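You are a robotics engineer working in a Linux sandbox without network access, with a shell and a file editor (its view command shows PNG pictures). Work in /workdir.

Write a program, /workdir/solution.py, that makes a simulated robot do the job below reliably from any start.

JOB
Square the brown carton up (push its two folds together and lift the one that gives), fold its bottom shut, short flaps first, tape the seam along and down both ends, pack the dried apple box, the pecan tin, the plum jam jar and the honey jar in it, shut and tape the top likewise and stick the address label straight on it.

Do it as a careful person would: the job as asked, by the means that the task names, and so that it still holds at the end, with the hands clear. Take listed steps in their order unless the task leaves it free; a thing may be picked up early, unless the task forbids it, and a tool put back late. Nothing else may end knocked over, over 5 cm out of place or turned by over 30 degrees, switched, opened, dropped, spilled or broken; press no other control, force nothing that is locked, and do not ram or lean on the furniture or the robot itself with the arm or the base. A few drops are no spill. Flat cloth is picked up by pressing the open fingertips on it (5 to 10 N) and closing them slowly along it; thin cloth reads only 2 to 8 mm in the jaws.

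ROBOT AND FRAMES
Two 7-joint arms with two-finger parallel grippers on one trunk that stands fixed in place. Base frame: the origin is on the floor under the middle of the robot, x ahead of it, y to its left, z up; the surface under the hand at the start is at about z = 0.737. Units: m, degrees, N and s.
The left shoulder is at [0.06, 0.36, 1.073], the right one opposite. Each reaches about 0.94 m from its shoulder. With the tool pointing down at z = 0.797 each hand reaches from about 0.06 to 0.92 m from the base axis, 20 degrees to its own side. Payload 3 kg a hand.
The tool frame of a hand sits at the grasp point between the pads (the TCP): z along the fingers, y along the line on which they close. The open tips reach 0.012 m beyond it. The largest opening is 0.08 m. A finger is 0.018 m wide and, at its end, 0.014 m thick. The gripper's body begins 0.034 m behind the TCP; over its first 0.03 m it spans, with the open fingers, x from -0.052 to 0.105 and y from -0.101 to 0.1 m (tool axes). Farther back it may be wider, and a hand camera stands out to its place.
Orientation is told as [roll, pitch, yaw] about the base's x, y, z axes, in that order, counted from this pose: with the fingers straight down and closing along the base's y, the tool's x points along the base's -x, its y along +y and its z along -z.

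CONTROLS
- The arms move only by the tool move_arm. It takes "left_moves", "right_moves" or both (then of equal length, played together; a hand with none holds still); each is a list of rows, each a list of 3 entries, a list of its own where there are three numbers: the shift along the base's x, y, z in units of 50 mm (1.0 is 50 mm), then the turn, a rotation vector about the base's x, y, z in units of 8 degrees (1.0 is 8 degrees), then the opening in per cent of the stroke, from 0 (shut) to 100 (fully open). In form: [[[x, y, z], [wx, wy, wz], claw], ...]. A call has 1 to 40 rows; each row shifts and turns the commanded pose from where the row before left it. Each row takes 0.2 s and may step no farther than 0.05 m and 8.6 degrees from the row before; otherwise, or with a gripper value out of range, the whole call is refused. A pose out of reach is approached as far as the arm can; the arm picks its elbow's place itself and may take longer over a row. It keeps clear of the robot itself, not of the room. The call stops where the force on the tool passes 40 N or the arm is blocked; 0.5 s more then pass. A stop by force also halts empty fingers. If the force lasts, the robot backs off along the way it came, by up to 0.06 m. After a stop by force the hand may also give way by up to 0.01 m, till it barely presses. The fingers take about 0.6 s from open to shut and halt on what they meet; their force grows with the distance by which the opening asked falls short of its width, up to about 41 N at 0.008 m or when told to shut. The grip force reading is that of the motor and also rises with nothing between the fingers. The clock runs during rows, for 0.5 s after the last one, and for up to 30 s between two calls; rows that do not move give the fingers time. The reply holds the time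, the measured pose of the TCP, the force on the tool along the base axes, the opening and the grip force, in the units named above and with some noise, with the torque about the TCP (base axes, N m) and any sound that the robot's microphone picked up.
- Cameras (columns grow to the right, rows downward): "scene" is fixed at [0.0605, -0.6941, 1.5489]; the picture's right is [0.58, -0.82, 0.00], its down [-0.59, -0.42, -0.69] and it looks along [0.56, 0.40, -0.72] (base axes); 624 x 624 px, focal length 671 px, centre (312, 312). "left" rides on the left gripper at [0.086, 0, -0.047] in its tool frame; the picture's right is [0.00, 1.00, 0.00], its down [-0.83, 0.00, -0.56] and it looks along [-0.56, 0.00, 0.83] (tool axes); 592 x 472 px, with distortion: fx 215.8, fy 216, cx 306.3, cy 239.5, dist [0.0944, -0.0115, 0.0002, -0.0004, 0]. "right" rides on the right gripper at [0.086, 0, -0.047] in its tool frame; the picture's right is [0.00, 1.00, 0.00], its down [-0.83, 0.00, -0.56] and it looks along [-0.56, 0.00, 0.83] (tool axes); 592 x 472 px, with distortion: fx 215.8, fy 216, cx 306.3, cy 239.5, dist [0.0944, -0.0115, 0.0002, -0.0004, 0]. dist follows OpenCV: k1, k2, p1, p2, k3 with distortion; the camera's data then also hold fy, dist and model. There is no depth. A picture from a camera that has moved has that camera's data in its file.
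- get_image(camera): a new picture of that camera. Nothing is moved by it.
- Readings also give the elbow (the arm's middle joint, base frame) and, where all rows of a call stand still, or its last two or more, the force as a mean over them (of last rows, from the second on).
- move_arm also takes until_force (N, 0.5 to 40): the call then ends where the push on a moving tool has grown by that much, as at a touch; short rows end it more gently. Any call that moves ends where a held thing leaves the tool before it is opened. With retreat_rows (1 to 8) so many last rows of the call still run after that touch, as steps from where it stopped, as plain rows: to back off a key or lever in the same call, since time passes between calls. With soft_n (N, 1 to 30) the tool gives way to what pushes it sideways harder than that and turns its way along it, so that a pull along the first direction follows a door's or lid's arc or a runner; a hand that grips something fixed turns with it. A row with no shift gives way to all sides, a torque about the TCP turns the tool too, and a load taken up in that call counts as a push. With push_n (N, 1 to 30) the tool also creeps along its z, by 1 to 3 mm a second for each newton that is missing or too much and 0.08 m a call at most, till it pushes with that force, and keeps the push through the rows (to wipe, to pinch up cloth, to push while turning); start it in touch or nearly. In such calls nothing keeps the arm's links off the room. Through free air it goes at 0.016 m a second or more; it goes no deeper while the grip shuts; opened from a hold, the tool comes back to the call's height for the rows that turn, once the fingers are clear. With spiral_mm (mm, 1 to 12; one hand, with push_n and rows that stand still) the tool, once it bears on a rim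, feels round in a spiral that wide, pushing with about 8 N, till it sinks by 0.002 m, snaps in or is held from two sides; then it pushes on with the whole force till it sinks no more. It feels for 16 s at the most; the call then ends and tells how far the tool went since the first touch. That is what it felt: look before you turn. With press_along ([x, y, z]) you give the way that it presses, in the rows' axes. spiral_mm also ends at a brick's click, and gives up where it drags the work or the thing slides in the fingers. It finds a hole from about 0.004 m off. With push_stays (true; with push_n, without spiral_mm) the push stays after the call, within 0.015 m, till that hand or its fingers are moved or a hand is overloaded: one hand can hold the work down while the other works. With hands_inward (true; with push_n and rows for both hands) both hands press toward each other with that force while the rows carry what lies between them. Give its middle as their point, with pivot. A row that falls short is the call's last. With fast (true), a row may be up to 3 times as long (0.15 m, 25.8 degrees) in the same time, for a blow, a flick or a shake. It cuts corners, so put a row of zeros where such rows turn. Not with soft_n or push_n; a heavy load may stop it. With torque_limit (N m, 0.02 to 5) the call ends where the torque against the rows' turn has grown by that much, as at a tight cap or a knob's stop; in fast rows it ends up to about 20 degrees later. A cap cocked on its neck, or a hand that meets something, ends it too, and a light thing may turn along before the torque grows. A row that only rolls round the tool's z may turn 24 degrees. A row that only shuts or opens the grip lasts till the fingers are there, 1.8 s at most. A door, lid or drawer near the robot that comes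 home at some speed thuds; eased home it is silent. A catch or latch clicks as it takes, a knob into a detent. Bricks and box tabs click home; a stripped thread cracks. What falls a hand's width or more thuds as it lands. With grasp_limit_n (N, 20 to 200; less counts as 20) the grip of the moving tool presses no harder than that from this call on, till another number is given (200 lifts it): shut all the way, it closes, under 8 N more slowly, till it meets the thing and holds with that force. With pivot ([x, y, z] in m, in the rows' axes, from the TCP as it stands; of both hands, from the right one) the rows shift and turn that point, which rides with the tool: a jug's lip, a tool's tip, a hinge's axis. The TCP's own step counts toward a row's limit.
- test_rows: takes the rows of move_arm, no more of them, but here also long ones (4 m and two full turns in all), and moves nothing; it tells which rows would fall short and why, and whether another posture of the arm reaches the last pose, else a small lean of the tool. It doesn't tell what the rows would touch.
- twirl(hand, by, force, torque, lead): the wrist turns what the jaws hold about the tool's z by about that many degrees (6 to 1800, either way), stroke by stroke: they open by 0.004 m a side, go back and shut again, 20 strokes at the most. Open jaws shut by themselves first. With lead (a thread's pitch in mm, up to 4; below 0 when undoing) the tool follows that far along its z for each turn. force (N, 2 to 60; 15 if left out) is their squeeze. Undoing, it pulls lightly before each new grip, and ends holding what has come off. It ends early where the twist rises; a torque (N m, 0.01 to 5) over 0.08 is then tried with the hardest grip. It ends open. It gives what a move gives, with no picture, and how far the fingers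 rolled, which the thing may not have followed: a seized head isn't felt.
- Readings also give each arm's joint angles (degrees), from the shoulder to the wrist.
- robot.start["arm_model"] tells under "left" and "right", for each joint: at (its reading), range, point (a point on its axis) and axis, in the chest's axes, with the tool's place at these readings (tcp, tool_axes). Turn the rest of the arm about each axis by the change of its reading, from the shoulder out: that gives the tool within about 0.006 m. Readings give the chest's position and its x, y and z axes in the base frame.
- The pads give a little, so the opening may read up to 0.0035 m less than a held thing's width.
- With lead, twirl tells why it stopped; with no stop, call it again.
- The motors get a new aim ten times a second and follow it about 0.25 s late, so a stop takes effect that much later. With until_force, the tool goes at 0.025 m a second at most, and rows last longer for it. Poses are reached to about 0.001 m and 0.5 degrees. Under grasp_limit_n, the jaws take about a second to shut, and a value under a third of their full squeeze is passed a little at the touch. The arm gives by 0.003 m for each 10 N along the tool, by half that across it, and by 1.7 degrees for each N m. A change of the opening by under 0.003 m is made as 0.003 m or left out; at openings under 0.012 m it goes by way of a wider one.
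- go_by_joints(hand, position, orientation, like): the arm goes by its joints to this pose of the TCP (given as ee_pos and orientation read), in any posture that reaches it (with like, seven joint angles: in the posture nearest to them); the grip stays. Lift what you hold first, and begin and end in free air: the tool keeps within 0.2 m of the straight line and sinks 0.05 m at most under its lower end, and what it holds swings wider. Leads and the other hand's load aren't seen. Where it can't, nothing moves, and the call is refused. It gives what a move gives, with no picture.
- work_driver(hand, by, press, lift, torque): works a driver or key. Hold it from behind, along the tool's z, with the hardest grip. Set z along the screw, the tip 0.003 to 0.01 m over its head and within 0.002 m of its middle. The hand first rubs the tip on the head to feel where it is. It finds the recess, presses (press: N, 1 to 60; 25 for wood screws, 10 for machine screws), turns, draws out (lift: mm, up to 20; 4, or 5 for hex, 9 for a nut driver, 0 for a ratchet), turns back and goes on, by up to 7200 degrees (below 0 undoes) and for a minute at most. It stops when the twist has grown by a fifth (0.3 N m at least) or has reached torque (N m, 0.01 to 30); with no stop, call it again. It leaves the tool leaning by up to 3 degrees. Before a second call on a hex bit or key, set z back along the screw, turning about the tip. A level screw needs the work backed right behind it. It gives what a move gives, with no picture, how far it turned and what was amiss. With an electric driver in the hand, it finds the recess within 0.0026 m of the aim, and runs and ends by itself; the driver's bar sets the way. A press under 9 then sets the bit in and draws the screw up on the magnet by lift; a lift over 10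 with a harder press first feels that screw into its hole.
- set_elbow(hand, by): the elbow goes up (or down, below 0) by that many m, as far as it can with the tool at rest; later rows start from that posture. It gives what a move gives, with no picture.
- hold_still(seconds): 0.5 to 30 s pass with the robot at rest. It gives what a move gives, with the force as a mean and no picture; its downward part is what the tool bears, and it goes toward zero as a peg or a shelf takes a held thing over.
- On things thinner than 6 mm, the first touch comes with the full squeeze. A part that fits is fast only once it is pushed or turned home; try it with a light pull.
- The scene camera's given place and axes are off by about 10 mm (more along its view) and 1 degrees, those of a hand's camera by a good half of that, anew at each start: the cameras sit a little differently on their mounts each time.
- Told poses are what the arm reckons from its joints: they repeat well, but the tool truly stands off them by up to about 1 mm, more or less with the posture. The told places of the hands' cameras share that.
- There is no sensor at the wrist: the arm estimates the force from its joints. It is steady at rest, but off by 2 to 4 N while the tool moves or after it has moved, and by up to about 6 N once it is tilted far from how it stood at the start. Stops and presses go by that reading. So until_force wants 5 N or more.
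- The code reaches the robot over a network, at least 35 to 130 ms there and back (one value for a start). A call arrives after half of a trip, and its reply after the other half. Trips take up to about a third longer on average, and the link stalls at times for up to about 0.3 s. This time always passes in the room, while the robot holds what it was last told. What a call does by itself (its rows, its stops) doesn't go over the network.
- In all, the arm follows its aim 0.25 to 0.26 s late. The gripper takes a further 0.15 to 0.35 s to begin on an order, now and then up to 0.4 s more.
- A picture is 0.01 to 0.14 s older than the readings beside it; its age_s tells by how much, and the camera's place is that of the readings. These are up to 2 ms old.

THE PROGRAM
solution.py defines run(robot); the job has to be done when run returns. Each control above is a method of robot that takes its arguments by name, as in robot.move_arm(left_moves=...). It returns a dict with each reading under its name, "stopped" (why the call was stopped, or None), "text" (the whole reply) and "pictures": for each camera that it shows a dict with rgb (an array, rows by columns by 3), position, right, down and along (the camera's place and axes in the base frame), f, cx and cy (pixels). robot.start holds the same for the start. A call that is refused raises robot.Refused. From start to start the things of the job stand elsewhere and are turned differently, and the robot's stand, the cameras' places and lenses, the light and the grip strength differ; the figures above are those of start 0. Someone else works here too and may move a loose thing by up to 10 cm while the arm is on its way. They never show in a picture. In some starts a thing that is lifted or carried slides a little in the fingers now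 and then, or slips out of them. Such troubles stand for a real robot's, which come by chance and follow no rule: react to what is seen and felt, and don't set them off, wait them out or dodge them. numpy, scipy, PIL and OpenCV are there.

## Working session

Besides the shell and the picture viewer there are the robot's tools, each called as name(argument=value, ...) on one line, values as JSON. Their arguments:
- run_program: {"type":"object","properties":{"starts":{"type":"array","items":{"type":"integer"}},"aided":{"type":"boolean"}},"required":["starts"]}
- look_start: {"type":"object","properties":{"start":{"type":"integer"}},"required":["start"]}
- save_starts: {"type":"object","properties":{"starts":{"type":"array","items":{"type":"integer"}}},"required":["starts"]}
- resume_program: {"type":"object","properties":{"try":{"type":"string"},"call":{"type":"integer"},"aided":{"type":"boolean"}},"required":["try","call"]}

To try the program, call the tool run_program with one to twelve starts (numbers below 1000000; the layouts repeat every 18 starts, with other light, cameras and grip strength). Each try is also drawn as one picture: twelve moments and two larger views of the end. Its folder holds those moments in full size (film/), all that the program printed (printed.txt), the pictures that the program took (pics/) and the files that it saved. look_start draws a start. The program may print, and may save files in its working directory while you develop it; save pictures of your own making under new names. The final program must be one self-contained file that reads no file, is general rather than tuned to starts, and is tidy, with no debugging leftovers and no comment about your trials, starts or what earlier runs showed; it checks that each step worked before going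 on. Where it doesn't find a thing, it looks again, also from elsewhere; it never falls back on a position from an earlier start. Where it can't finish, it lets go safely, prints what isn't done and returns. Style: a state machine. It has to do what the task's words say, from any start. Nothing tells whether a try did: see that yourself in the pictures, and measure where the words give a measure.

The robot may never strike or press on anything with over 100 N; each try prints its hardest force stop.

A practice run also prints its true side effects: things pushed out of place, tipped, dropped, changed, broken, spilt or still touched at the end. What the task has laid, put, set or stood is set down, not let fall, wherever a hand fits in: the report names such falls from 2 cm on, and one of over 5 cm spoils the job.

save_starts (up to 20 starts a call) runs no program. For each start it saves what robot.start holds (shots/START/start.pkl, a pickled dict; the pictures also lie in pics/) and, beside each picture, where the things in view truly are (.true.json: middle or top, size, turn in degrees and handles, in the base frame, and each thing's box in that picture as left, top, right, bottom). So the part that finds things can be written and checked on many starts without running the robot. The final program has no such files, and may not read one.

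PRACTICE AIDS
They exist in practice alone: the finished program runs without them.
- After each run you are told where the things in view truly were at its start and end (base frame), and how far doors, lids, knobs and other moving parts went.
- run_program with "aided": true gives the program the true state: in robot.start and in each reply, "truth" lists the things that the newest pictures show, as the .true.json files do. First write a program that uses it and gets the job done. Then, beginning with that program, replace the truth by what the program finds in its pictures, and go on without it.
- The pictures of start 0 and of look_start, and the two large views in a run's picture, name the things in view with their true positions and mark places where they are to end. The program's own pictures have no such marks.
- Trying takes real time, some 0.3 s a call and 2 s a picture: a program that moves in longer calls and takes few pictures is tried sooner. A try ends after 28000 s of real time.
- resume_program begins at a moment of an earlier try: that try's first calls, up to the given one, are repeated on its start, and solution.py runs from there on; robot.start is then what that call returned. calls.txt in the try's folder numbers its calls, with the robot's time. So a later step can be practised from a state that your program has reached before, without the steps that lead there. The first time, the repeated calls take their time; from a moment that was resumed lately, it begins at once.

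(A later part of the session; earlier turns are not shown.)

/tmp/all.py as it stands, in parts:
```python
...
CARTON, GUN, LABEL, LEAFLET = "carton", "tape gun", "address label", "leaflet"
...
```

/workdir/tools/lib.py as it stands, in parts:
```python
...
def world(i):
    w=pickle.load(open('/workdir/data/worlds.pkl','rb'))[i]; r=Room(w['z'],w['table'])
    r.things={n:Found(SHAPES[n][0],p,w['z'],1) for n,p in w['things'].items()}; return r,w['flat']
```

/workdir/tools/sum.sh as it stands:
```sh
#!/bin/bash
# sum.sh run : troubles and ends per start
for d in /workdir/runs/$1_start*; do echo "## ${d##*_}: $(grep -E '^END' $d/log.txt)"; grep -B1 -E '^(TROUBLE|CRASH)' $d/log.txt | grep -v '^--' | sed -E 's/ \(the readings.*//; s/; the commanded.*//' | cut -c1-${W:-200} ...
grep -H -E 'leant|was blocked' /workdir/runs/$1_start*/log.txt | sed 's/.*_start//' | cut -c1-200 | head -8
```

run_program(starts=[1004,1040,1017,1025,1014,1012], aided=true)

```text
start 1004: the program ran to its end; ended at 1425 s after 680 calls; force stops 0; side effects: none; picture: runs/071_start1004/film.png
truly, at the start (base frame, m): brown carton middle [0.48, -0.347, 0.746], turned -83.0 degrees; dried apple box middle [0.462, 0.089, 0.761], turned -113.0 degrees; brown carton inside top [0.436, -0.353, 0.832], turned -83.0 degrees; pecan tin middle [0.577, -0.002, 0.759], turned 118.0 degrees; plum jam jar middle [0.489, -0.14, 0.772], turned -73.0 degrees; honey jar middle [0.435, -0.057, 0.772], turned -179.0 degrees; address label middle [0.701, -0.041, 0.819], turned -99.0 degrees; label feeder middle [0.727, -0.045, 0.781], turned -99.0 degrees; brown carton back bottom flap middle [0.407, -0.527, 0.756], turned to 0.0 degrees (shut 90.0, open 0.0); brown carton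 front bottom flap middle [0.387, -0.358, 0.746], turned to 0.0 degrees (shut 90.0, open 0.0); brown carton back wall middle [0.5, -0.516, 0.756], turned to 178.0 degrees (shut 90.0, open 0.0); brown carton left bottom flap middle [0.386, -0.323, 0.753], turned to 0.0 degrees (shut 90.0, open 0.0); brown carton left wall middle [0.476, -0.312, 0.753], turned to 2.0 degrees (shut 90.0, open 0.0); brown carton back top flap middle [0.594, -0.504, 0.756], turned to 0.0 degrees (shut 90.0, open 0.0); brown carton front top flap middle [0.573, -0.336, 0.746], turned to 0.0 degrees (shut 90.0, open 0.0); brown carton left top flap middle [0.565, -0.301, 0.753], turned to 0.0 degrees (shut 90.0, open 0.0)
truly, at the end (base frame, m): brown carton middle [0.532, -0.318, 0.796], turned -164.0 degrees; address label middle [0.701, -0.041, 0.819], turned -99.0 degrees; strainer hopper middle [0.721, 0.425, 0.78], turned -96.0 degrees; brown carton back top flap middle [0.487, -0.186, 0.873], turned to 53.1 degrees (shut 90.0, open 0.0); label feeder middle [0.727, -0.045, 0.781], turned -99.0 degrees; brown carton back wall middle [0.477, -0.153, 0.796], turned to 92.2 degrees (shut 90.0, open 0.0); brown carton front top flap middle [0.522, -0.283, 0.871], turned to 56.9 degrees (shut 90.0, open 0.0)
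truly, parts that move: brown carton back bottom flap turns from 90 (shut) to 0 (open) degrees: 0 at the start, 0 to 90.3 on the way, 90 at the end; brown carton front bottom flap turns from 90 (shut) to 0 (open) degrees: 0 at the start, -0.2 to 90.3 on the way, 90 at the end; brown carton back wall turns from 90 (shut) to 0 (open) degrees: 178 at the start, 45 to 178 on the way, 92.2 at the end; brown carton left bottom flap turns from 90 (shut) to 0 (open) degrees: 0 at the start, 0 to 148.4 on the way, 89.7 at the end; brown carton left wall turns from 90 (shut) to 0 (open) degrees: 2 at the start, 2 to 135 on the way, 87.8 at the end; brown carton back top flap turns from 90 (shut) to 0 (open) degrees: 0 at the start, -5.7 to 90.3 on the way, 53.1 at the end; brown carton front top flap turns from 90 (shut) to 0 (open) degrees: 0 at the start, -87.1 to 90.3 on the way, 56.9 at the end; brown carton left top flap turns from 90 (shut) to 0 (open) degrees: 0 at the start, -1.3 to 135.1 on the way, 89 at the end
Trying to tape the top: stopped in row 9 (right hand): the arm was blocked (hand on something outside); the commanded pose is now the measured one
Trying to tape the top: stopped in row 9 (right hand): the arm was blocked (hand on something outside); the commanded pose is now the measured one
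Trying to tape the top: stopped in row 9 (right hand): the arm was blocked; the commanded pose is now the measured one
Trying to tape the top: stopped in row 24 (right hand): the held thing left the tool; the commanded pose is now the measured one

start 1040: the program ran to its end; ended at 1362 s after 683 calls; force stops 0; side effects: pp gun is still touched; picture: runs/071_start1040/film.png
truly, at the start (base frame, m): brown carton middle [0.48, -0.347, 0.737], turned -83.0 degrees; dried apple box middle [0.462, 0.089, 0.753], turned -113.0 degrees; brown carton inside top [0.436, -0.353, 0.824], turned -83.0 degrees; pecan tin middle [0.577, -0.002, 0.751], turned 118.0 degrees; plum jam jar middle [0.489, -0.14, 0.764], turned -73.0 degrees; honey jar middle [0.435, -0.057, 0.764], turned -179.0 degrees; address label middle [0.701, -0.041, 0.811], turned -99.0 degrees; brown carton back wall middle [0.5, -0.516, 0.747], turned to 178.0 degrees (shut 90.0, open 0.0); brown carton back bottom flap middle [0.407, -0.527, 0.747], turned to 0.0 degrees (shut 90.0, open 0.0); brown carton front bottom flap middle [0.387, -0.358, 0.737], turned to 0.0 degrees (shut 90.0, open 0.0); brown carton back top flap middle [0.594, -0.504, 0.747], turned to 0.0 degrees (shut 90.0, open 0.0); brown carton left bottom flap middle [0.386, -0.323, 0.744], turned to 0.0 degrees (shut 90.0, open 0.0); brown carton left wall middle [0.476, -0.312, 0.744], turned to 2.0 degrees (shut 90.0, open 0.0); brown carton front top flap middle [0.573, -0.336, 0.737], turned to 0.0 degrees (shut 90.0, open 0.0); brown carton left top flap middle [0.565, -0.301, 0.744], turned to 0.0 degrees (shut 90.0, open 0.0); red tape gun middle [0.586, -0.704, 0.765], turned -1.0 degrees
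truly, at the end (base frame, m): brown carton middle [0.497, -0.363, 0.788], turned -178.0 degrees; address label middle [0.701, -0.041, 0.811], turned -99.0 degrees; red tape gun middle [0.405, -0.279, 1.06], turned 15.0 degrees; brown carton back top flap middle [0.485, -0.233, 0.838], turned to 90.3 degrees (shut 90.0, open 0.0); brown carton right top flap middle [0.411, -0.279, 0.835], turned to 90.0 degrees (shut 90.0, open 0.0); brown carton left top flap middle [0.568, -0.275, 0.835], turned to 90.0 degrees (shut 90.0, open 0.0); brown carton back wall middle [0.483, -0.19, 0.788], turned to 92.3 degrees (shut 90.0, open 0.0); brown carton front top flap middle [0.495, -0.32, 0.838], turned to 90.2 degrees (shut 90.0, open 0.0); brown carton left wall middle [0.611, -0.271, 0.788], turned to 87.7 degrees (shut 90.0, open 0.0); brown carton right wall middle [0.368, -0.282, 0.788], turned to 87.7 degrees (shut 90.0, open 0.0); label feeder middle [0.727, -0.045, 0.773], turned -99.0 degrees; leaflet middle [0.829, -0.278, 0.868], turned -107.0 degrees
truly, parts that move: brown carton back wall turns from 90 (shut) to 0 (open) degrees: 178 at the start, 45 to 178 on the way, 92.3 at the end; brown carton back bottom flap turns from 90 (shut) to 0 (open) degrees: 0 at the start, 0 to 90.3 on the way, 90 at the end; brown carton front bottom flap turns from 90 (shut) to 0 (open) degrees: 0 at the start, 0 to 90.3 on the way, 90 at the end; brown carton back top flap turns from 90 (shut) to 0 (open) degrees: 0 at the start, -5.4 to 90.3 on the way, 90.3 at the end; brown carton left bottom flap turns from 90 (shut) to 0 (open) degrees: 0 at the start, 0 to 147 on the way, 89.7 at the end; brown carton left wall turns from 90 (shut) to 0 (open) degrees: 2 at the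 start, 2 to 135 on the way, 87.7 at the end; brown carton front top flap turns from 90 (shut) to 0 (open) degrees: 0 at the start, -86.6 to 90.3 on the way, 90.2 at the end; brown carton left top flap turns from 90 (shut) to 0 (open) degrees: 0 at the start, -0.5 to 131.2 on the way, 90 at the end
Trying to pack the goods: stopped in row 6 (right hand): the held thing left the tool; the commanded pose is now the measured one
Trying to pack the goods: stopped in row 21 (right hand): the held thing left the tool; the commanded pose is now the measured one
Trying to fold the top's short flaps: the right hand did not get where it was sent
Trying to tape the top: the tape gun has slid in the fingers

start 1017: the program ran to its end; ended at 1182 s after 575 calls; force stops 0; side effects: none; picture: runs/071_start1017/film.png
truly, at the start (base frame, m): brown carton middle [0.592, -0.286, 0.747], turned -94.0 degrees; dried apple box middle [0.54, 0.137, 0.762], turned -176.0 degrees; brown carton inside top [0.548, -0.282, 0.833], turned -94.0 degrees; pecan tin middle [0.601, 0.01, 0.76], turned 22.0 degrees; plum jam jar middle [0.474, -0.06, 0.773], turned -155.0 degrees; honey jar middle [0.611, -0.112, 0.773], turned -3.0 degrees; address label middle [0.721, 0.022, 0.82], turned -77.0 degrees; label feeder middle [0.746, 0.028, 0.782], turned -77.0 degrees; brown carton left bottom flap middle [0.505, -0.244, 0.754], turned to 0.0 degrees (shut 90.0, open 0.0); brown carton front bottom flap middle [0.499, -0.279, 0.747], turned to 0.0 degrees (shut 90.0, open 0.0); brown carton left wall middle [0.595, -0.251, 0.754], turned to 2.0 degrees (shut 90.0, open 0.0); brown carton back bottom flap middle [0.487, -0.448, 0.757], turned to 0.0 degrees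 (shut 90.0, open 0.0); strainer hopper middle [0.724, 0.448, 0.781], turned -95.0 degrees; brown carton back wall middle [0.58, -0.455, 0.757], turned to 178.0 degrees (shut 90.0, open 0.0); brown carton right bottom flap middle [0.488, -0.484, 0.75], turned to -0.0 degrees (shut 90.0, open 0.0); brown carton left top flap middle [0.685, -0.257, 0.754], turned to 0.0 degrees (shut 90.0, open 0.0)
truly, at the end (base frame, m): brown carton middle [0.53, -0.362, 0.797], turned -176.0 degrees; address label middle [0.521, -0.232, 0.85], turned -86.0 degrees; red tape gun middle [0.527, -0.689, 0.774], turned 9.0 degrees; brown carton front top flap middle [0.527, -0.319, 0.848], turned to 90.2 degrees (shut 90.0, open 0.0); brown carton right top flap middle [0.443, -0.28, 0.844], turned to 90.0 degrees (shut 90.0, open 0.0)
truly, parts that move: brown carton left bottom flap turns from 90 (shut) to 0 (open) degrees: 0 at the start, 0 to 145.6 on the way, 89.7 at the end; brown carton front bottom flap turns from 90 (shut) to 0 (open) degrees: 0 at the start, 0 to 90.3 on the way, 90 at the end; brown carton left wall turns from 90 (shut) to 0 (open) degrees: 2 at the start, 2 to 135 on the way, 87.9 at the end; brown carton back bottom flap turns from 90 (shut) to 0 (open) degrees: 0 at the start, 0 to 90.3 on the way, 90 at the end; brown carton back wall turns from 90 (shut) to 0 (open) degrees: 178 at the start, 45 to 178 on the way, 92.1 at the end; brown carton right bottom flap turns from 90 (shut) to 0 (open) degrees: -0 at the start, -0 to 144.4 on the way, 89.7 at the end; brown carton left top flap turns from 90 (shut) to 0 (open) degrees: 0 at the start, -0.5 to 131.7 on the way, 90 at the end; brown carton right wall turns from 90 (shut) to 0 (open) degrees: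 2 at the start, 2 to 135 on the way, 87.9 at the end
The carton is packed, taped and labelled.

start 1025: the program ran to its end; ended at 1124 s after 566 calls; force stops 1, the hardest at 40 N; side effects: none; picture: runs/071_start1025/film.png
truly, at the start (base frame, m): brown carton middle [0.495, -0.173, 0.752], turned -94.0 degrees; dried apple box middle [0.4, 0.125, 0.767], turned -91.0 degrees; brown carton inside top [0.451, -0.17, 0.838], turned -94.0 degrees; pecan tin middle [0.503, 0.152, 0.765], turned -2.0 degrees; plum jam jar middle [0.503, 0.235, 0.778], turned -37.0 degrees; honey jar middle [0.397, 0.006, 0.778], turned 71.0 degrees; address label middle [0.616, 0.051, 0.825], turned -90.0 degrees; brown carton back top flap middle [0.578, -0.348, 0.762], turned to 0.0 degrees (shut 90.0, open 0.0); brown carton back wall middle [0.484, -0.342, 0.762], turned to 178.0 degrees (shut 90.0, open 0.0); brown carton right top flap middle [0.572, -0.383, 0.755], turned to -0.0 degrees (shut 90.0, open 0.0); brown carton right wall middle [0.482, -0.378, 0.755], turned to 2.0 degrees (shut 90.0, open 0.0); label feeder middle [0.642, 0.051, 0.787], turned -90.0 degrees; brown carton front top flap middle [0.589, -0.179, 0.752], turned to 0.0 degrees (shut 90.0, open 0.0); brown carton back bottom flap middle [0.39, -0.336, 0.762], turned to 0.0 degrees (shut 90.0, open 0.0); brown carton left top flap middle [0.587, -0.144, 0.759], turned to 0.0 degrees (shut 90.0, open 0.0); brown carton left wall middle [0.497, -0.138, 0.759], turned to 2.0 degrees (shut 90.0, open 0.0)
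truly, at the end (base frame, m): brown carton middle [0.549, -0.34, 0.802], turned -175.0 degrees; address label middle [0.533, -0.212, 0.855], turned -85.0 degrees; red tape gun middle [0.55, -0.615, 0.779], turned 21.0 degrees; strainer hopper middle [0.613, 0.565, 0.786], turned -91.0 degrees
truly, parts that move: brown carton back top flap turns from 90 (shut) to 0 (open) degrees: 0 at the start, -5.9 to 90.3 on the way, 90.2 at the end; brown carton back wall turns from 90 (shut) to 0 (open) degrees: 178 at the start, 45 to 178 on the way, 92.2 at the end; brown carton right top flap turns from 90 (shut) to 0 (open) degrees: -0 at the start, -0.2 to 133.5 on the way, 90 at the end; brown carton right wall turns from 90 (shut) to 0 (open) degrees: 2 at the start, 2 to 135 on the way, 87.8 at the end; brown carton front top flap turns from 90 (shut) to 0 (open) degrees: 0 at the start, -85.5 to 90.3 on the way, 90.2 at the end; brown carton back bottom flap turns from 90 (shut) to 0 (open) degrees: 0 at the start, 0 to 90.3 on the way, 90 at the end; brown carton left top flap turns from 90 (shut) to 0 (open) degrees: 0 at the start, -0.6 to 133.3 on the way, 90 at the end; brown carton left wall turns from 90 (shut) to 0 (open) degrees: 2 at the start, 2 to 135 on the way, 87.8 at the end
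The carton is packed, taped and labelled.

start 1014: the program ran to its end; ended at 1238 s after 635 calls; force stops 3, the hardest at 40 N; side effects: none; picture: runs/071_start1014/film.png
truly, at the start (base frame, m): brown carton middle [0.454, -0.181, 0.732], turned -70.0 degrees; dried apple box middle [0.344, 0.191, 0.747], turned -89.0 degrees; brown carton inside top [0.412, -0.197, 0.819], turned -70.0 degrees; pecan tin middle [0.448, 0.237, 0.745], turned -69.0 degrees; plum jam jar middle [0.493, 0.058, 0.759], turned -89.0 degrees; honey jar middle [0.394, 0.026, 0.759], turned -93.0 degrees; address label middle [0.597, 0.122, 0.805], turned -79.0 degrees; label feeder middle [0.623, 0.127, 0.768], turned -79.0 degrees; brown carton back wall middle [0.513, -0.341, 0.742], turned to 178.0 degrees (shut 90.0, open 0.0); brown carton back top flap middle [0.601, -0.308, 0.742], turned to 0.0 degrees (shut 90.0, open 0.0); brown carton back bottom flap middle [0.425, -0.373, 0.742], turned to 0.0 degrees (shut 90.0, open 0.0); red tape gun middle [0.602, -0.577, 0.759], turned 22.0 degrees; brown carton front top flap middle [0.542, -0.149, 0.732], turned to 0.0 degrees (shut 90.0, open 0.0); brown carton left wall middle [0.442, -0.148, 0.739], turned to 2.0 degrees (shut 90.0, open 0.0); brown carton left top flap middle [0.526, -0.117, 0.739], turned to 0.0 degrees (shut 90.0, open 0.0); brown carton front bottom flap middle [0.366, -0.214, 0.732], turned to 0.0 degrees (shut 90.0, open 0.0)
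truly, at the end (base frame, m): brown carton middle [0.537, -0.394, 0.783], turned 178.0 degrees; address label middle [0.546, -0.267, 0.835], turned -93.0 degrees; brown carton front top flap middle [0.538, -0.351, 0.833], turned to 90.2 degrees (shut 90.0, open 0.0); red tape gun middle [0.604, -0.579, 0.759], turned 23.0 degrees; brown carton right top flap middle [0.459, -0.303, 0.829], turned to 90.0 degrees (shut 90.0, open 0.0)
truly, parts that move: brown carton back wall turns from 90 (shut) to 0 (open) degrees: 178 at the start, 45 to 178 on the way, 92 at the end; brown carton back top flap turns from 90 (shut) to 0 (open) degrees: 0 at the start, -5.8 to 90.3 on the way, 90.2 at the end; brown carton back bottom flap turns from 90 (shut) to 0 (open) degrees: 0 at the start, 0 to 90.3 on the way, 90 at the end; brown carton front top flap turns from 90 (shut) to 0 (open) degrees: 0 at the start, -86.2 to 90.3 on the way, 90.2 at the end; brown carton left wall turns from 90 (shut) to 0 (open) degrees: 2 at the start, 2 to 135 on the way, 88 at the end; brown carton left top flap turns from 90 (shut) to 0 (open) degrees: 0 at the start, -1.5 to 131.2 on the way, 90 at the end; brown carton front bottom flap turns from 90 (shut) to 0 (open) degrees: 0 at the start, -0.1 to 90.3 on the way, 90 at the end; brown carton left bottom flap turns from 90 (shut) to 0 (open) degrees: 0 at the start, 0 to 146.4 on the way, 89.7 at the end
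Trying to square the carton up: stopped in row 4 (right hand): the force on the tool passed its limit at 40 N (the readings are from after the stop); the commanded pose is now the measured one
Trying to square the carton up: stopped in row 4 (right hand): the force on the tool passed its limit at 40 N (the readings are from after the stop); the commanded pose is now the measured one
Trying to square the carton up: stopped in row 3 (right hand): the force on the tool passed its limit at 40 N (the readings are from after the stop); the commanded pose is now the measured one
Trying to square the carton up: the right hand did not get where it was sent
The carton is packed, taped and labelled.

start 1012: the program ran to its end; ended at 1193 s after 620 calls; force stops 0; side effects: none; picture: runs/071_start1012/film.png
truly, at the start (base frame, m): brown carton middle [0.693, -0.065, 0.738], turned -73.0 degrees; dried apple box middle [0.564, 0.147, 0.754], turned -101.0 degrees; brown carton inside top [0.651, -0.078, 0.825], turned -73.0 degrees; pecan tin middle [0.559, 0.279, 0.752], turned -96.0 degrees; plum jam jar middle [0.5, 0.03, 0.765], turned -50.0 degrees; honey jar middle [0.708, 0.142, 0.765], turned 117.0 degrees; address label middle [0.712, 0.281, 0.812], turned -99.0 degrees; label feeder middle [0.737, 0.276, 0.774], turned -99.0 degrees; brown carton back bottom flap middle [0.653, -0.255, 0.748], turned to 0.0 degrees (shut 90.0, open 0.0); brown carton front bottom flap middle [0.604, -0.092, 0.738], turned to 0.0 degrees (shut 90.0, open 0.0); brown carton left bottom flap middle [0.597, -0.058, 0.745], turned to 0.0 degrees (shut 90.0, open 0.0); brown carton back wall middle [0.743, -0.228, 0.748], turned to 178.0 degrees (shut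 90.0, open 0.0); brown carton right bottom flap middle [0.667, -0.287, 0.741], turned to -0.0 degrees (shut 90.0, open 0.0); brown carton left wall middle [0.683, -0.031, 0.745], turned to 2.0 degrees (shut 90.0, open 0.0); brown carton right wall middle [0.753, -0.261, 0.741], turned to 2.0 degrees (shut 90.0, open 0.0); brown carton back top flap middle [0.833, -0.2, 0.748], turned to 0.0 degrees (shut 90.0, open 0.0)
truly, at the end (base frame, m): brown carton middle [0.629, -0.291, 0.789], turned 168.0 degrees; address label middle [0.658, -0.163, 0.842], turned -101.0 degrees
truly, parts that move: brown carton back bottom flap turns from 90 (shut) to 0 (open) degrees: 0 at the start, 0 to 90.3 on the way, 90 at the end; brown carton front bottom flap turns from 90 (shut) to 0 (open) degrees: 0 at the start, 0 to 90.3 on the way, 90 at the end; brown carton left bottom flap turns from 90 (shut) to 0 (open) degrees: 0 at the start, -0.1 to 147 on the way, 89.7 at the end; brown carton back wall turns from 90 (shut) to 0 (open) degrees: 178 at the start, 45 to 178 on the way, 92.2 at the end; brown carton right bottom flap turns from 90 (shut) to 0 (open) degrees: -0 at the start, -0 to 145.1 on the way, 89.7 at the end; brown carton left wall turns from 90 (shut) to 0 (open) degrees: 2 at the start, 2 to 135 on the way, 87.8 at the end; brown carton right wall turns from 90 (shut) to 0 (open) degrees: 2 at the start, 2 to 135 on the way, 87.8 at the end; brown carton back top flap turns from 90 (shut) to 0 (open) degrees: 0 at the start, -5.5 to 90.3 on the way, 90.2 at the end
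The carton is packed, taped and labelled.
```

```bash
cd /workdir && cat tools/l.sh; tools/sum.sh 071 | cut -c1-230; grep -n "== tape_top" runs/071_start1004/log.txt runs/071_start1040/log.txt
```

```text
#!/bin/bash
# l.sh run start [from-state] [to-state]  : compact log
f=/workdir/runs/$1_start$2/log.txt
awk -v a="== $3" -v b="== ${4:-ZZZ}" 'index($0,a)==1{p=1} index($0,b)==1{exit} p' $f | grep -v -E '^#[0-9]+ (pic|>look|>park|park|lift|release|>take|>put) ' | sed -E 's/ (lw|rw|bw)8[0-9]//g; s/ t90//; s/ w80//g' | cut -c1-${W:-260}
## start1004: END tape_top t1425 real1937
#554 lift L 461,-259,941 F1,1,0 w80 e4 btf53 ftf53 ltf88 lw87 rtf88 c528,-333,796 y-169 t90  
TROUBLE tape_top stopped in row 9 (right hand): the arm was blocked (hand on something outside)
#592 lift L 459,-258,942 F1,-0,1 w80 e4 btf53 ftf53 ltf88 lw87 rtf88 c528,-333,796 y-169 t90  
TROUBLE tape_top stopped in row 9 (right hand): the arm was blocked (hand on something outside)
#629 lift L 460,-258,942 F1,0,0 w80 e4 btf53 ftf53 ltf88 lw87 rtf88 c528,-333,796 y-169 t90  
TROUBLE tape_top stopped in row 9 (right hand): the arm was blocked
#652 >approach R 637,-448,1010 F2,2,-1 w0 btf53 ftf56 lw87 rtf88 c532,-318,796 y-164 t90 !! stopped in row 24 (right hand): the held thing left the tool
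TROUBLE tape_top stopped in row 24 (right hand): the held thing left the tool
   see tape gun 1.000,-0.010,28.000 trust 0.03 shape0 err 351,362 -78.0 
TROUBLE tape_top the tape gun is nowhere to be seen
## start1012: END press_label t1193 real1632
## start1014: END press_label t1238 real1700
    joints 16,45,27,135,-19,-33,-24 21,-1,-10,149,-56,44,-50
TROUBLE square stopped in row 4 (right hand): the force on the tool passed its limit at 40 N
#94 bend_tube L 418,-114,752 F-1,3,1 w40 e45 lw75 c457,-242,732 y-73 t0 !! stopped in row 4 (right hand): the force on the tool passed its limit at 40 N
TROUBLE square stopped in row 4 (right hand): the force on the tool passed its limit at 40 N
    joints 18,46,28,134,-16,-33,-25 8,-1,-0,149,-57,42,-52
TROUBLE square stopped in row 3 (right hand): the force on the tool passed its limit at 40 N
    joints 6,50,40,138,-5,-34,-43 24,0,-12,149,-56,43,-48
TROUBLE square the right hand did not get where it was sent
## start1017: END press_label t1182 real1608
## start1025: END press_label t1124 real1552
## start1040: END tape_top t1362 real1855
#386 >approach R 542,-2,925 F-2,0,1 w0 e302 lw87 c526,-358,788 y-175 t90 !! stopped in row 6 (right hand): the held thing left the tool
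TROUBLE pack stopped in row 6 (right hand): the held thing left the tool
#404 >approach R 531,-134,979 F-0,2,1 w36 e164 ftf-49 lw87 c526,-358,788 y-175 t90 !! heard: thud stopped in row 21 (right hand): the held thing left the tool
TROUBLE pack stopped in row 21 (right hand): the held thing left the tool
    joints 20,17,-12,152,-0,-33,5
TROUBLE fold_top_short the right hand did not get where it was sent
   held gun [ -3.7   4.5 -18.5] 0.54 true [ -1.9   0.1 -20.8]
TROUBLE tape_top the tape gun has slid in the fingers
#683 lift L 488,-207,934 F-2,1,-2 w80 lw87 c497,-363,788 y-178 t90  
TROUBLE tape_top stopped in row 5 (right hand): the arm was blocked (upper arm on something outside)
1004/log.txt:#206 lay_tape R 245,-293,1063 F9,1,1 w24 M0.3,1.4,0.3 lw87 c536,-325,880 y10 t90 !! the right upper arm leant on something, up to 11 N heard: rip 
1004/log.txt:#207 meet_wall R 248,-292,1062 F5,2,-4 w24 M0.2,0.9,0.4 lw87 c536,-325,880 y10 t90 !! the right upper arm leant on something, up to 9 N 
1004/log.txt:#208 lay_tape R 251,-292,1026 F10,1,-4 w26 M0.3,1.0,0.6 lw87 c536,-325,880 y10 t90 !! the right upper arm leant on something, up to 11 N 
1004/log.txt:#209 lay_tape R 264,-288,1039 F1,2,-8 w22 M0.3,0.6,0.3 lw87 c536,-325,880 y11 t90 !! the right upper arm leant on something, up to 7 N 
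1004/log.txt:#397 pack_box R 534,-266,776 F-1,1,-1 w54 ftf-50 lw87 c532,-327,796 y-168 t90 !! the right forearm leant on something, up to 4 N 
1004/log.txt:#551 lay_tape R 738,-209,1039 F2,2,-8 w22 M0.2,0.0,0.4 e54 btf88 ftf88 c528,-333,796 y-169 t90 !! the right wrist leant on something, up to 42 N stopped in row 9 (right hand): the arm was
1004/log.txt:#552 withdraw_gun R 729,-210,1042 F2,1,-8 w22 M0.2,0.0,0.4 btf88 ftf88 c528,-333,796 y-169 t90 !! the right wrist leant on something, up to 9 N 
1004/log.txt:TROUBLE tape_top stopped in row 9 (right hand): the arm was blocked (hand on something outside); the commanded pose is now the measured one
runs/071_start1004/log.txt:704:== tape_top @526 t1089 real1504
runs/071_start1004/log.txt:752:== tape_top @565 t1172 real1629
runs/071_start1004/log.txt:796:== tape_top @602 t1252 real1747
runs/071_start1004/log.txt:840:== tape_top @639 t1333 real1856
runs/071_start1004/log.txt:861:== tape_top @655 t1370 real1889
runs/071_start1040/log.txt:815:== tape_top @609 t1218 real1631
runs/071_start1040/log.txt:853:== tape_top @637 t1276 real1699
```

View /workdir/runs/071_start1004/film.png

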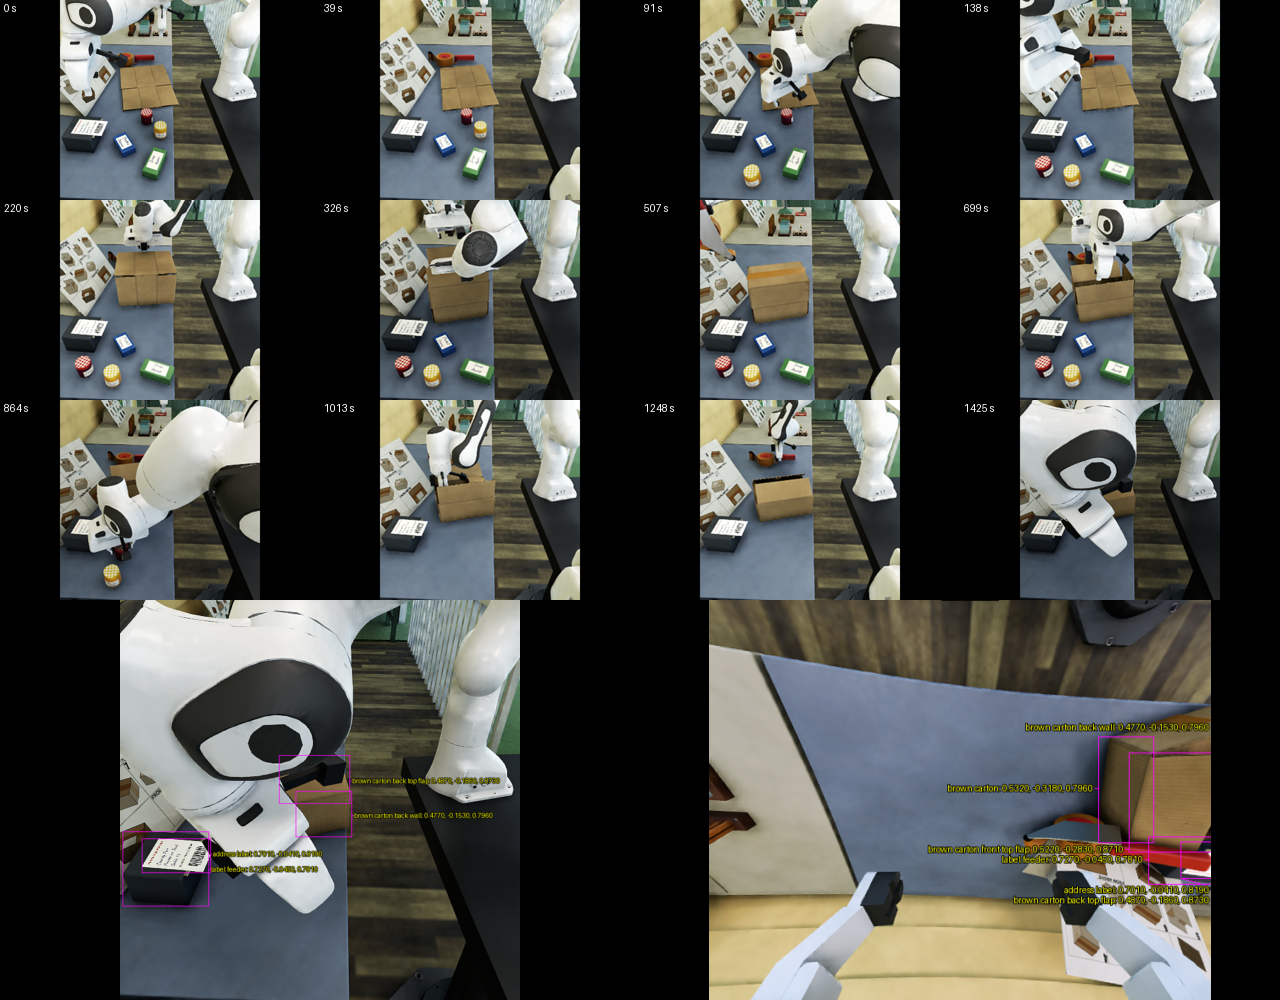

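```bash
cd /workdir && grep -H "see leaflet" runs/07[01]_*/log.txt runs/06[89]_*/log.txt | sed 's/runs.//; s/.log.txt//'; grep -E "see carton" runs/071_start1004/log.txt | cut -c1-110 | sed -n '6,30p'; python3 - <<'EOF'
exec(open('/workdir/tools/lib.py').read())
r,_=world(14); print(r.things[LEAFLET].pose)
EOF
```

```text
070_start1001:   see leaflet 0.891,-0.277,-3.833 trust 0.80 shape0  
070_start1001:   see leaflet 0.891,-0.277,-3.787 trust 0.80 shape0  
070_start1004:   see leaflet 0.724,-0.381,-12.020 trust 0.86 shape0 err 0,3 -0.0 
070_start1004:   see leaflet 0.724,-0.381,-11.980 trust 0.85 shape0 err 0,3 0.0 
070_start1014:   see leaflet 0.778,-0.199,19.813 trust 0.79 shape0  
070_start1014:   see leaflet 0.778,-0.200,19.869 trust 0.79 shape0 err -1,-1 -0.1 
070_start1017:   see leaflet 0.767,-0.289,0.270 trust 0.77 shape0 err -2,1 0.3 
070_start1017:   see leaflet 0.767,-0.289,0.256 trust 0.77 shape0 err -2,1 0.3 
070_start1023:   see leaflet 0.977,-0.368,-0.975 trust 0.81 shape0  
070_start1023:   see leaflet 0.977,-0.368,-0.953 trust 0.81 shape0  
070_start1040:   see leaflet 0.724,-0.380,-12.196 trust 0.82 shape0 err -0,4 -0.2 
070_start1040:   see leaflet 0.723,-0.380,-12.099 trust 0.81 shape0 err -1,4 -0.1 
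071_start1004:   see leaflet 0.724,-0.381,-11.969 trust 0.86 shape0 err -0,3 0.0 
071_start1004:   see leaflet 0.724,-0.380,-11.927 trust 0.85 shape0 err -0,4 0.1 
071_start1012:   see leaflet 0.921,-0.029,10.642 trust 0.82 shape0 err 1,-2 0.6 
071_start1012:   see leaflet 0.921,-0.029,10.663 trust 0.82 shape0 err 1,-2 0.7 
071_start1014:   see leaflet 0.777,-0.199,19.967 trust 0.80 shape0  
071_start1014:   see leaflet 0.778,-0.199,20.034 trust 0.78 shape0 err -1,-0 0.0 
071_start1017:   see leaflet 0.767,-0.289,0.257 trust 0.79 shape0 err -2,1 0.3 
071_start1017:   see leaflet 0.767,-0.289,0.248 trust 0.79 shape0 err -2,1 0.2 
071_start1025:   see leaflet 0.782,-0.354,-4.670 trust 0.79 shape0 err -0,0 0.3 
071_start1025:   see leaflet 0.782,-0.354,-4.755 trust 0.80 shape0 err -0,0 0.2 
071_start1040:   see leaflet 0.724,-0.381,-12.223 trust 0.82 shape0 err -0,3 -0.2 
071_start1040:   see leaflet 0.724,-0.381,-12.161 trust 0.82 shape0 err -0,3 -0.2 
068_start1003:   see leaflet 0.894,-0.244,2.638 trust 0.79 shape0 
068_start1003:   see leaflet 0.894,-0.244,2.621 trust 0.77 shape0 err -0,-2 -0.4
068_start1007:   see leaflet 0.782,-0.355,-4.777 trust 0.79 shape0 err 0,-1 0.2
068_start1007:   see leaflet 0.782,-0.355,-4.860 trust 0.79 shape0 err -0,-1 0.1
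068_start1012:   see leaflet 0.920,-0.025,10.267 trust 0.83 shape0 err -0,2 0.3
068_start1012:   see leaflet 0.921,-0.029,10.699 trust 0.82 shape0 err 1,-2 0.7
068_start1014:   see leaflet 0.778,-0.199,19.807 trust 0.78 shape0 
068_start1014:   see leaflet 0.778,-0.200,19.894 trust 0.78 shape0 err -0,-1 -0.1
068_start1017:   see leaflet 0.767,-0.289,0.267 trust 0.77 shape0 err -2,1 0.3
068_start1017:   see leaflet 0.767,-0.288,0.272 trust 0.77 shape0 err -2,2 0.3
068_start1023:   see leaflet 0.977,-0.368,-0.986 trust 0.82 shape0 
068_start1023:   see leaflet 0.976,-0.368,-1.010 trust 0.80 shape0 
068_start1040:   see leaflet 0.724,-0.381,-12.307 trust 0.80 shape0 err -0,3 -0.3
068_start1040:   see leaflet 0.724,-0.381,-12.243 trust 0.80 shape0 err -0,3 -0.2
068_start1063:   see leaflet 0.853,-0.384,1.181 trust 0.84 shape0 
068_start1063:   see leaflet 0.853,-0.384,1.182 trust 0.83 shape0 err -1,0 0.2
068_start1070:   see leaflet 0.868,-0.179,5.516 trust 0.83 shape0 
068_start1070:   see leaflet 0.868,-0.179,5.512 trust 0.83 shape0 err 2,-1 0.5
068_start1072:   see leaflet 0.826,-0.116,5.049 trust 0.83 shape0 err -1,1 0.0
068_start1072:   see leaflet 0.826,-0.116,5.051 trust 0.83 shape0 err -2,1 0.1
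069_start1001:   see leaflet 0.891,-0.278,-3.876 trust 0.81 shape0 
069_start1001:   see leaflet 0.891,-0.278,-3.818 trust 0.80 shape0 
069_start1004:   see leaflet 0.724,-0.381,-12.067 trust 0.87 shape0 err 0,3 -0.1
069_start1004:   see leaflet 0.724,-0.380,-12.012 trust 0.86 shape0 err 0,4 -0.0
069_start1008:   see leaflet 0.806,-0.432,-0.173 trust 0.75 shape0 
069_start1008:   see leaflet 0.806,-0.432,-0.171 trust 0.76 shape0 
   see carton 0.491,-0.370,-87.389 [ 1.  90.2] trust 0.64 err 1,1 yaw -0.4 | 
   see carton 0.491,-0.370,-87.279 [-1.   1.4  0.8 90.2] trust 0.65 err 2,1 yaw -0.3 | 
   see carton 0.492,-0.371,-87.596 [-2.   1.4 87.1 90.6] trust 0.66 err 2,0 yaw 0.4 | 
   see carton 0.524,-0.240,10.520 [ 0.6 -0.7 87.  87.4] trust 0.71 err 1,-0 yaw 0.5 | lw87
   see carton 0.526,-0.238,10.694 [54.  52.8] trust 0.77 err 2,0 yaw -0.3 | bbf53 btf2 fbf53 lw87
   see carton 0.526,-0.238,10.414 [91.7 90.8] trust 0.80 err 2,1 yaw -0.6 | lw87
   see carton 0.526,-0.239,10.448 [92.  90.4] trust 0.79 err 2,1 yaw -0.6 | lw87
   see carton 0.526,-0.239,10.456 [] trust 0.79 err 2,1 yaw -0.5 | lw87
   see carton 0.526,-0.239,10.562 [] trust 0.80 err 2,1 yaw -0.4 | lw87
   see carton 0.507,-0.242,10.851 [] trust 0.74 err 0,-0 yaw 0.9 | lw87
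   see carton 0.507,-0.242,10.745 [2.3 1.2 0.  1.1] trust 0.73 err -0,-0 yaw 0.7 | lw87
   see carton 0.510,-0.242,11.368 [-49.7   0.8   0.6  -0.5] trust 0.68 err 2,0 yaw 0.4 | ftf-50 lw87
   see carton 0.510,-0.242,11.396 [-49.7   0.9   0.7  -0.9] trust 0.67 err 2,0 yaw 0.4 | ftf-50 lw87
   see carton 0.510,-0.243,11.504 [-49.7   1.   -0.   -0.6] trust 0.66 err 2,0 yaw 0.5 | ftf-50 lw87
   see carton 0.512,-0.242,11.821 [-49.6  -0.3  -0.5  -0.7] trust 0.70 err 2,0 yaw 0.8 | ftf-50 lw87
   see carton 0.512,-0.242,11.825 [-50.    0.1  -1.1  -0.4] trust 0.68 err 2,1 yaw 0.8 | ftf-50 lw87
   see carton 0.512,-0.242,11.832 [-49.7  -0.   -0.6  -0.7] trust 0.70 err 2,1 yaw 0.8 | ftf-50 lw87
   see carton 0.509,-0.245,10.429 [-49.9  -0.5  -0.4  70. ] trust 0.73 err 2,1 yaw 0.4 | ftf-50 lw87 rtf79
   see carton 0.508,-0.242,10.561 [-50.   -0.3  70.2  70. ] trust 0.68 err 1,1 yaw 0.6 | ftf-50 ltf80 lw87 rtf
   see carton 0.508,-0.248,10.790 [50.7 52.3] trust 0.75 err -0,-0 yaw -0.2 | btf53 ftf53 ltf88 lw87 rtf88
   see carton 0.508,-0.248,10.890 [50.5 53. ] trust 0.73 err -0,0 yaw -0.1 | btf53 ftf53 ltf88 lw87 rtf88
   see carton 0.508,-0.248,10.877 [50.8 56.9] trust 0.78 err -0,0 yaw -0.1 | btf53 ftf53 ltf88 lw87 rtf88
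   see carton 0.508,-0.248,10.812 [48.6 57.9] trust 0.79 err -0,0 yaw -0.2 | btf53 ftf53 ltf88 lw87 rtf88
   see carton 0.504,-0.235,16.532 [90. 90.] trust 0.56 err -0,0 yaw 0.5 | btf53 ftf56 lw87 rtf88
[  0.72  -0.38 -12.  ]
```

```bash
cd /workdir && cat tools/st.py; sed -n 728,751p runs/071_start1004/log.txt | cut -c1-250
```

```text
"""offline access to a dev run: job(run,state,k), shots(run), view(job,shot), plan(job, extra point sets)"""
import glob,pickle,os,sys
_src=''.join(open(f).read() for f in sorted(glob.glob('/workdir/src/[a-z]_*.py')))
open('/tmp/all.py','w').write(_src)
exec(compile(_src,'/tmp/all.py','exec'))
def log(*a): print(*a)
class _R:
    start=pickle.load(open('/workdir/shots/0/start.pkl','rb')); Refused=KeyError
def job(run,state=None,k=-1):
    L=[l.split() for l in open('/workdir/runs/%s/states.txt'%run)]
    L=[l for l in L if state in (None,l[1])]
    j=Job(_R()); load(j,L[k][2]); return j
def shots(run):
    out={}
    with open('/workdir/runs/%s/shots.pkl'%run,'rb') as f:
        while True:
            try: s=pickle.load(f)
            except EOFError: return out
            s['pic']['rgb']=cv2.imdecode(s['pic']['rgb'],1); out[s['n']]=s
def view(j,s):
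    FRESH.clear(); FRESH.update(s['T']); TR.update(s['T'])
    return View(j.arms.cameras[s['hand']],s['pic'],s['pose'],s['w'])
def draw(v,solids=(),pts=None,masks=None):
    im=np.ascontiguousarray(np.clip(v.rgb,0,255).astype(np.uint8))
    if masks: im[v.mask(masks)]=(255,0,255)
    for so in solids:
        for part in so:
            P=np.round(v.project(part)*16).astype(np.int32)
            for r in P: cv2.polylines(im,[r],True,(0,255,0),1,cv2.LINE_AA,4)
            if part.shape[1]==4:
                for a,b in zip(*P): cv2.line(im,tuple(map(int,a)),tuple(map(int,b)),(0,255,0),1,cv2.LINE_AA,4)
    if pts is not None:
        for p in v.project(pts): cv2.circle(im,(int(p[0]),int(p[1])),1,(255,0,0),-1)
    return im
def sheet(ims,cols=3,scale=1.0,out='/workdir/view/m.png'):
    h,w=max(i.shape[0] for i in ims),max(i.shape[1] for i in ims)
    ims=[np.pad(i,((0,h-i.shape[0]),(0,w-i.shape[1]),(0,0))) for i in ims]
    ims+= [ims[0]*0]*(-len(ims)%cols)
    m=np.vstack([np.hstack(ims[i:i+cols]) for i in range(0,len(ims),cols)])
    cv2.imwrite(out,cv2.resize(m,None,fx=scale,fy=scale,interpolation=cv2.INTER_AREA if scale<1 else cv2.INTER_CUBIC)[...,::-1])
def plan(j,*sets):
    im=np.full((450,700,3),255,np.uint8)
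    px=lambda p:np.stack([250-p[...,1]*500,(1.15-p[...,0])*500],-1).astype(np.int32)
    cv2.polylines(im,[px(j.room.top[0])],True,(0,0,0))
    for s,c in zip(sets,((255,0,0),(0,160,0),(0,0,255))):
        for p,q in zip(px(s),s):
            if q[2]-j.room.table<.08: cv2.circle(im,tuple(map(int,p)),1,c,-1)
    for n,f in j.room.things.items():
        for b in f.blocks: cv2.polylines(im,[cv2.convexHull(px(b.reshape(-1,3)))],True,(0,0,0))
        cv2.putText(im,n[:5],tuple(map(int,px(f.origin))),0,.4,(0,0,0))
    return im
def dump(job): return ''
def calibrated(run):
    global log
    keep,log=log,lambda *a:0
    j=job(run,'survey'); S=shots(run); V=[view(j,s) for s in list(S.values())[:8]]
    T=list(S.values())[3]['T']; c=(vec(*T['brown carton']['centre'])+T['brown carton back wall']['centre'])/2
    j.room.table=TR['pecan tin']['foot_top_z'][0]; j.map_room(V,[c[0],c[1],T['brown carton']['yaw']],.0001); log=keep; return j
#545 >approach L 460,-258,936 F-0,0,0 w80 btf53 ftf53 ltf88 lw87 rtf88 c528,-333,796 y-169 t90  
#546 hold L 459,-258,869 F-0,0,10 w80 e3 btf85 ftf84 c528,-333,796 y-169 t90  
#547 hold L 459,-258,865 F-0,0,9 w80 e4 btf88 ftf88 c528,-333,796 y-169 t90  
#548 hold L 459,-258,863 F-0,1,12 w80 e6  c528,-333,796 y-169 t90  
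#549 hold L 459,-258,863 F-2,3,18 w80 e10  c528,-333,796 y-169 t90  
#550 hold L 459,-258,863 F-2,5,22 w80 e12  c528,-333,796 y-169 t90  
#551 lay_tape R 738,-209,1039 F2,2,-8 w22 M0.2,0.0,0.4 e54 btf88 ftf88 c528,-333,796 y-169 t90 !! the right wrist leant on something, up to 42 N stopped in row 9 (right hand): the arm was blocked (hand on something outside); the commanded pose is now
#552 withdraw_gun R 729,-210,1042 F2,1,-8 w22 M0.2,0.0,0.4 btf88 ftf88 c528,-333,796 y-169 t90 !! the right wrist leant on something, up to 9 N 
#553 withdraw_gun R 720,-211,1107 F2,2,-9 w22 M0.4,-0.0,0.4 btf88 ftf88 c528,-333,796 y-169 t90  
#554 lift L 461,-259,941 F1,1,0 w80 e4 btf53 ftf53 ltf88 lw87 rtf88 c528,-333,796 y-169 t90  
TROUBLE tape_top stopped in row 9 (right hand): the arm was blocked (hand on something outside); the commanded pose is now the measured one
#555 back_off L 448,-250,978 F1,-0,-0 w80 btf53 ftf53 ltf88 lw87 rtf88 c528,-333,796 y-169 t90  
#556 >park L 371,500,1100 F0,-1,1 w80 btf53 ftf53 ltf88 lw87 c528,-333,796 y-169 t90  
#557 >park L 371,499,1100 F-0,-0,-0 w80 btf53 ftf53 ltf88 lw87 c528,-333,796 y-169 t90  SET_ELBOW
    joints -11,-40,-12,150,-8,69,-17
#558 clear_away R 720,-212,1108 F2,2,-6 w22 btf53 ftf53 ltf88 lw87 c528,-333,796 y-169 t90  
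#559 >put R 530,-726,836 F-1,0,-4 w22 ftf53 c528,-333,796 y-169 t90  
#560 >put R 530,-724,806 F-2,2,-4 w22 ftf53 c528,-333,796 y-169 t90  
#561 put R 530,-724,777 F-0,-1,-3 w22 ftf53 c528,-333,796 y-169 t90  
#562 release R 530,-723,777 F1,-1,1 w48 ftf53 c528,-333,796 y-169 t90  
#563 put R 531,-723,846 F-0,-0,-1 w48 ftf53 c528,-333,796 y-169 t90  
#564 >park R 390,-641,1100 F-1,-0,0 w48 ftf53 c528,-333,796 y-169 t90  
#565 >park R 390,-640,1100 F-1,2,0 w48 ftf53 c528,-333,796 y-169 t90  SET_ELBOW
    joints -34,-21,-6,136,-2,65,-38
```

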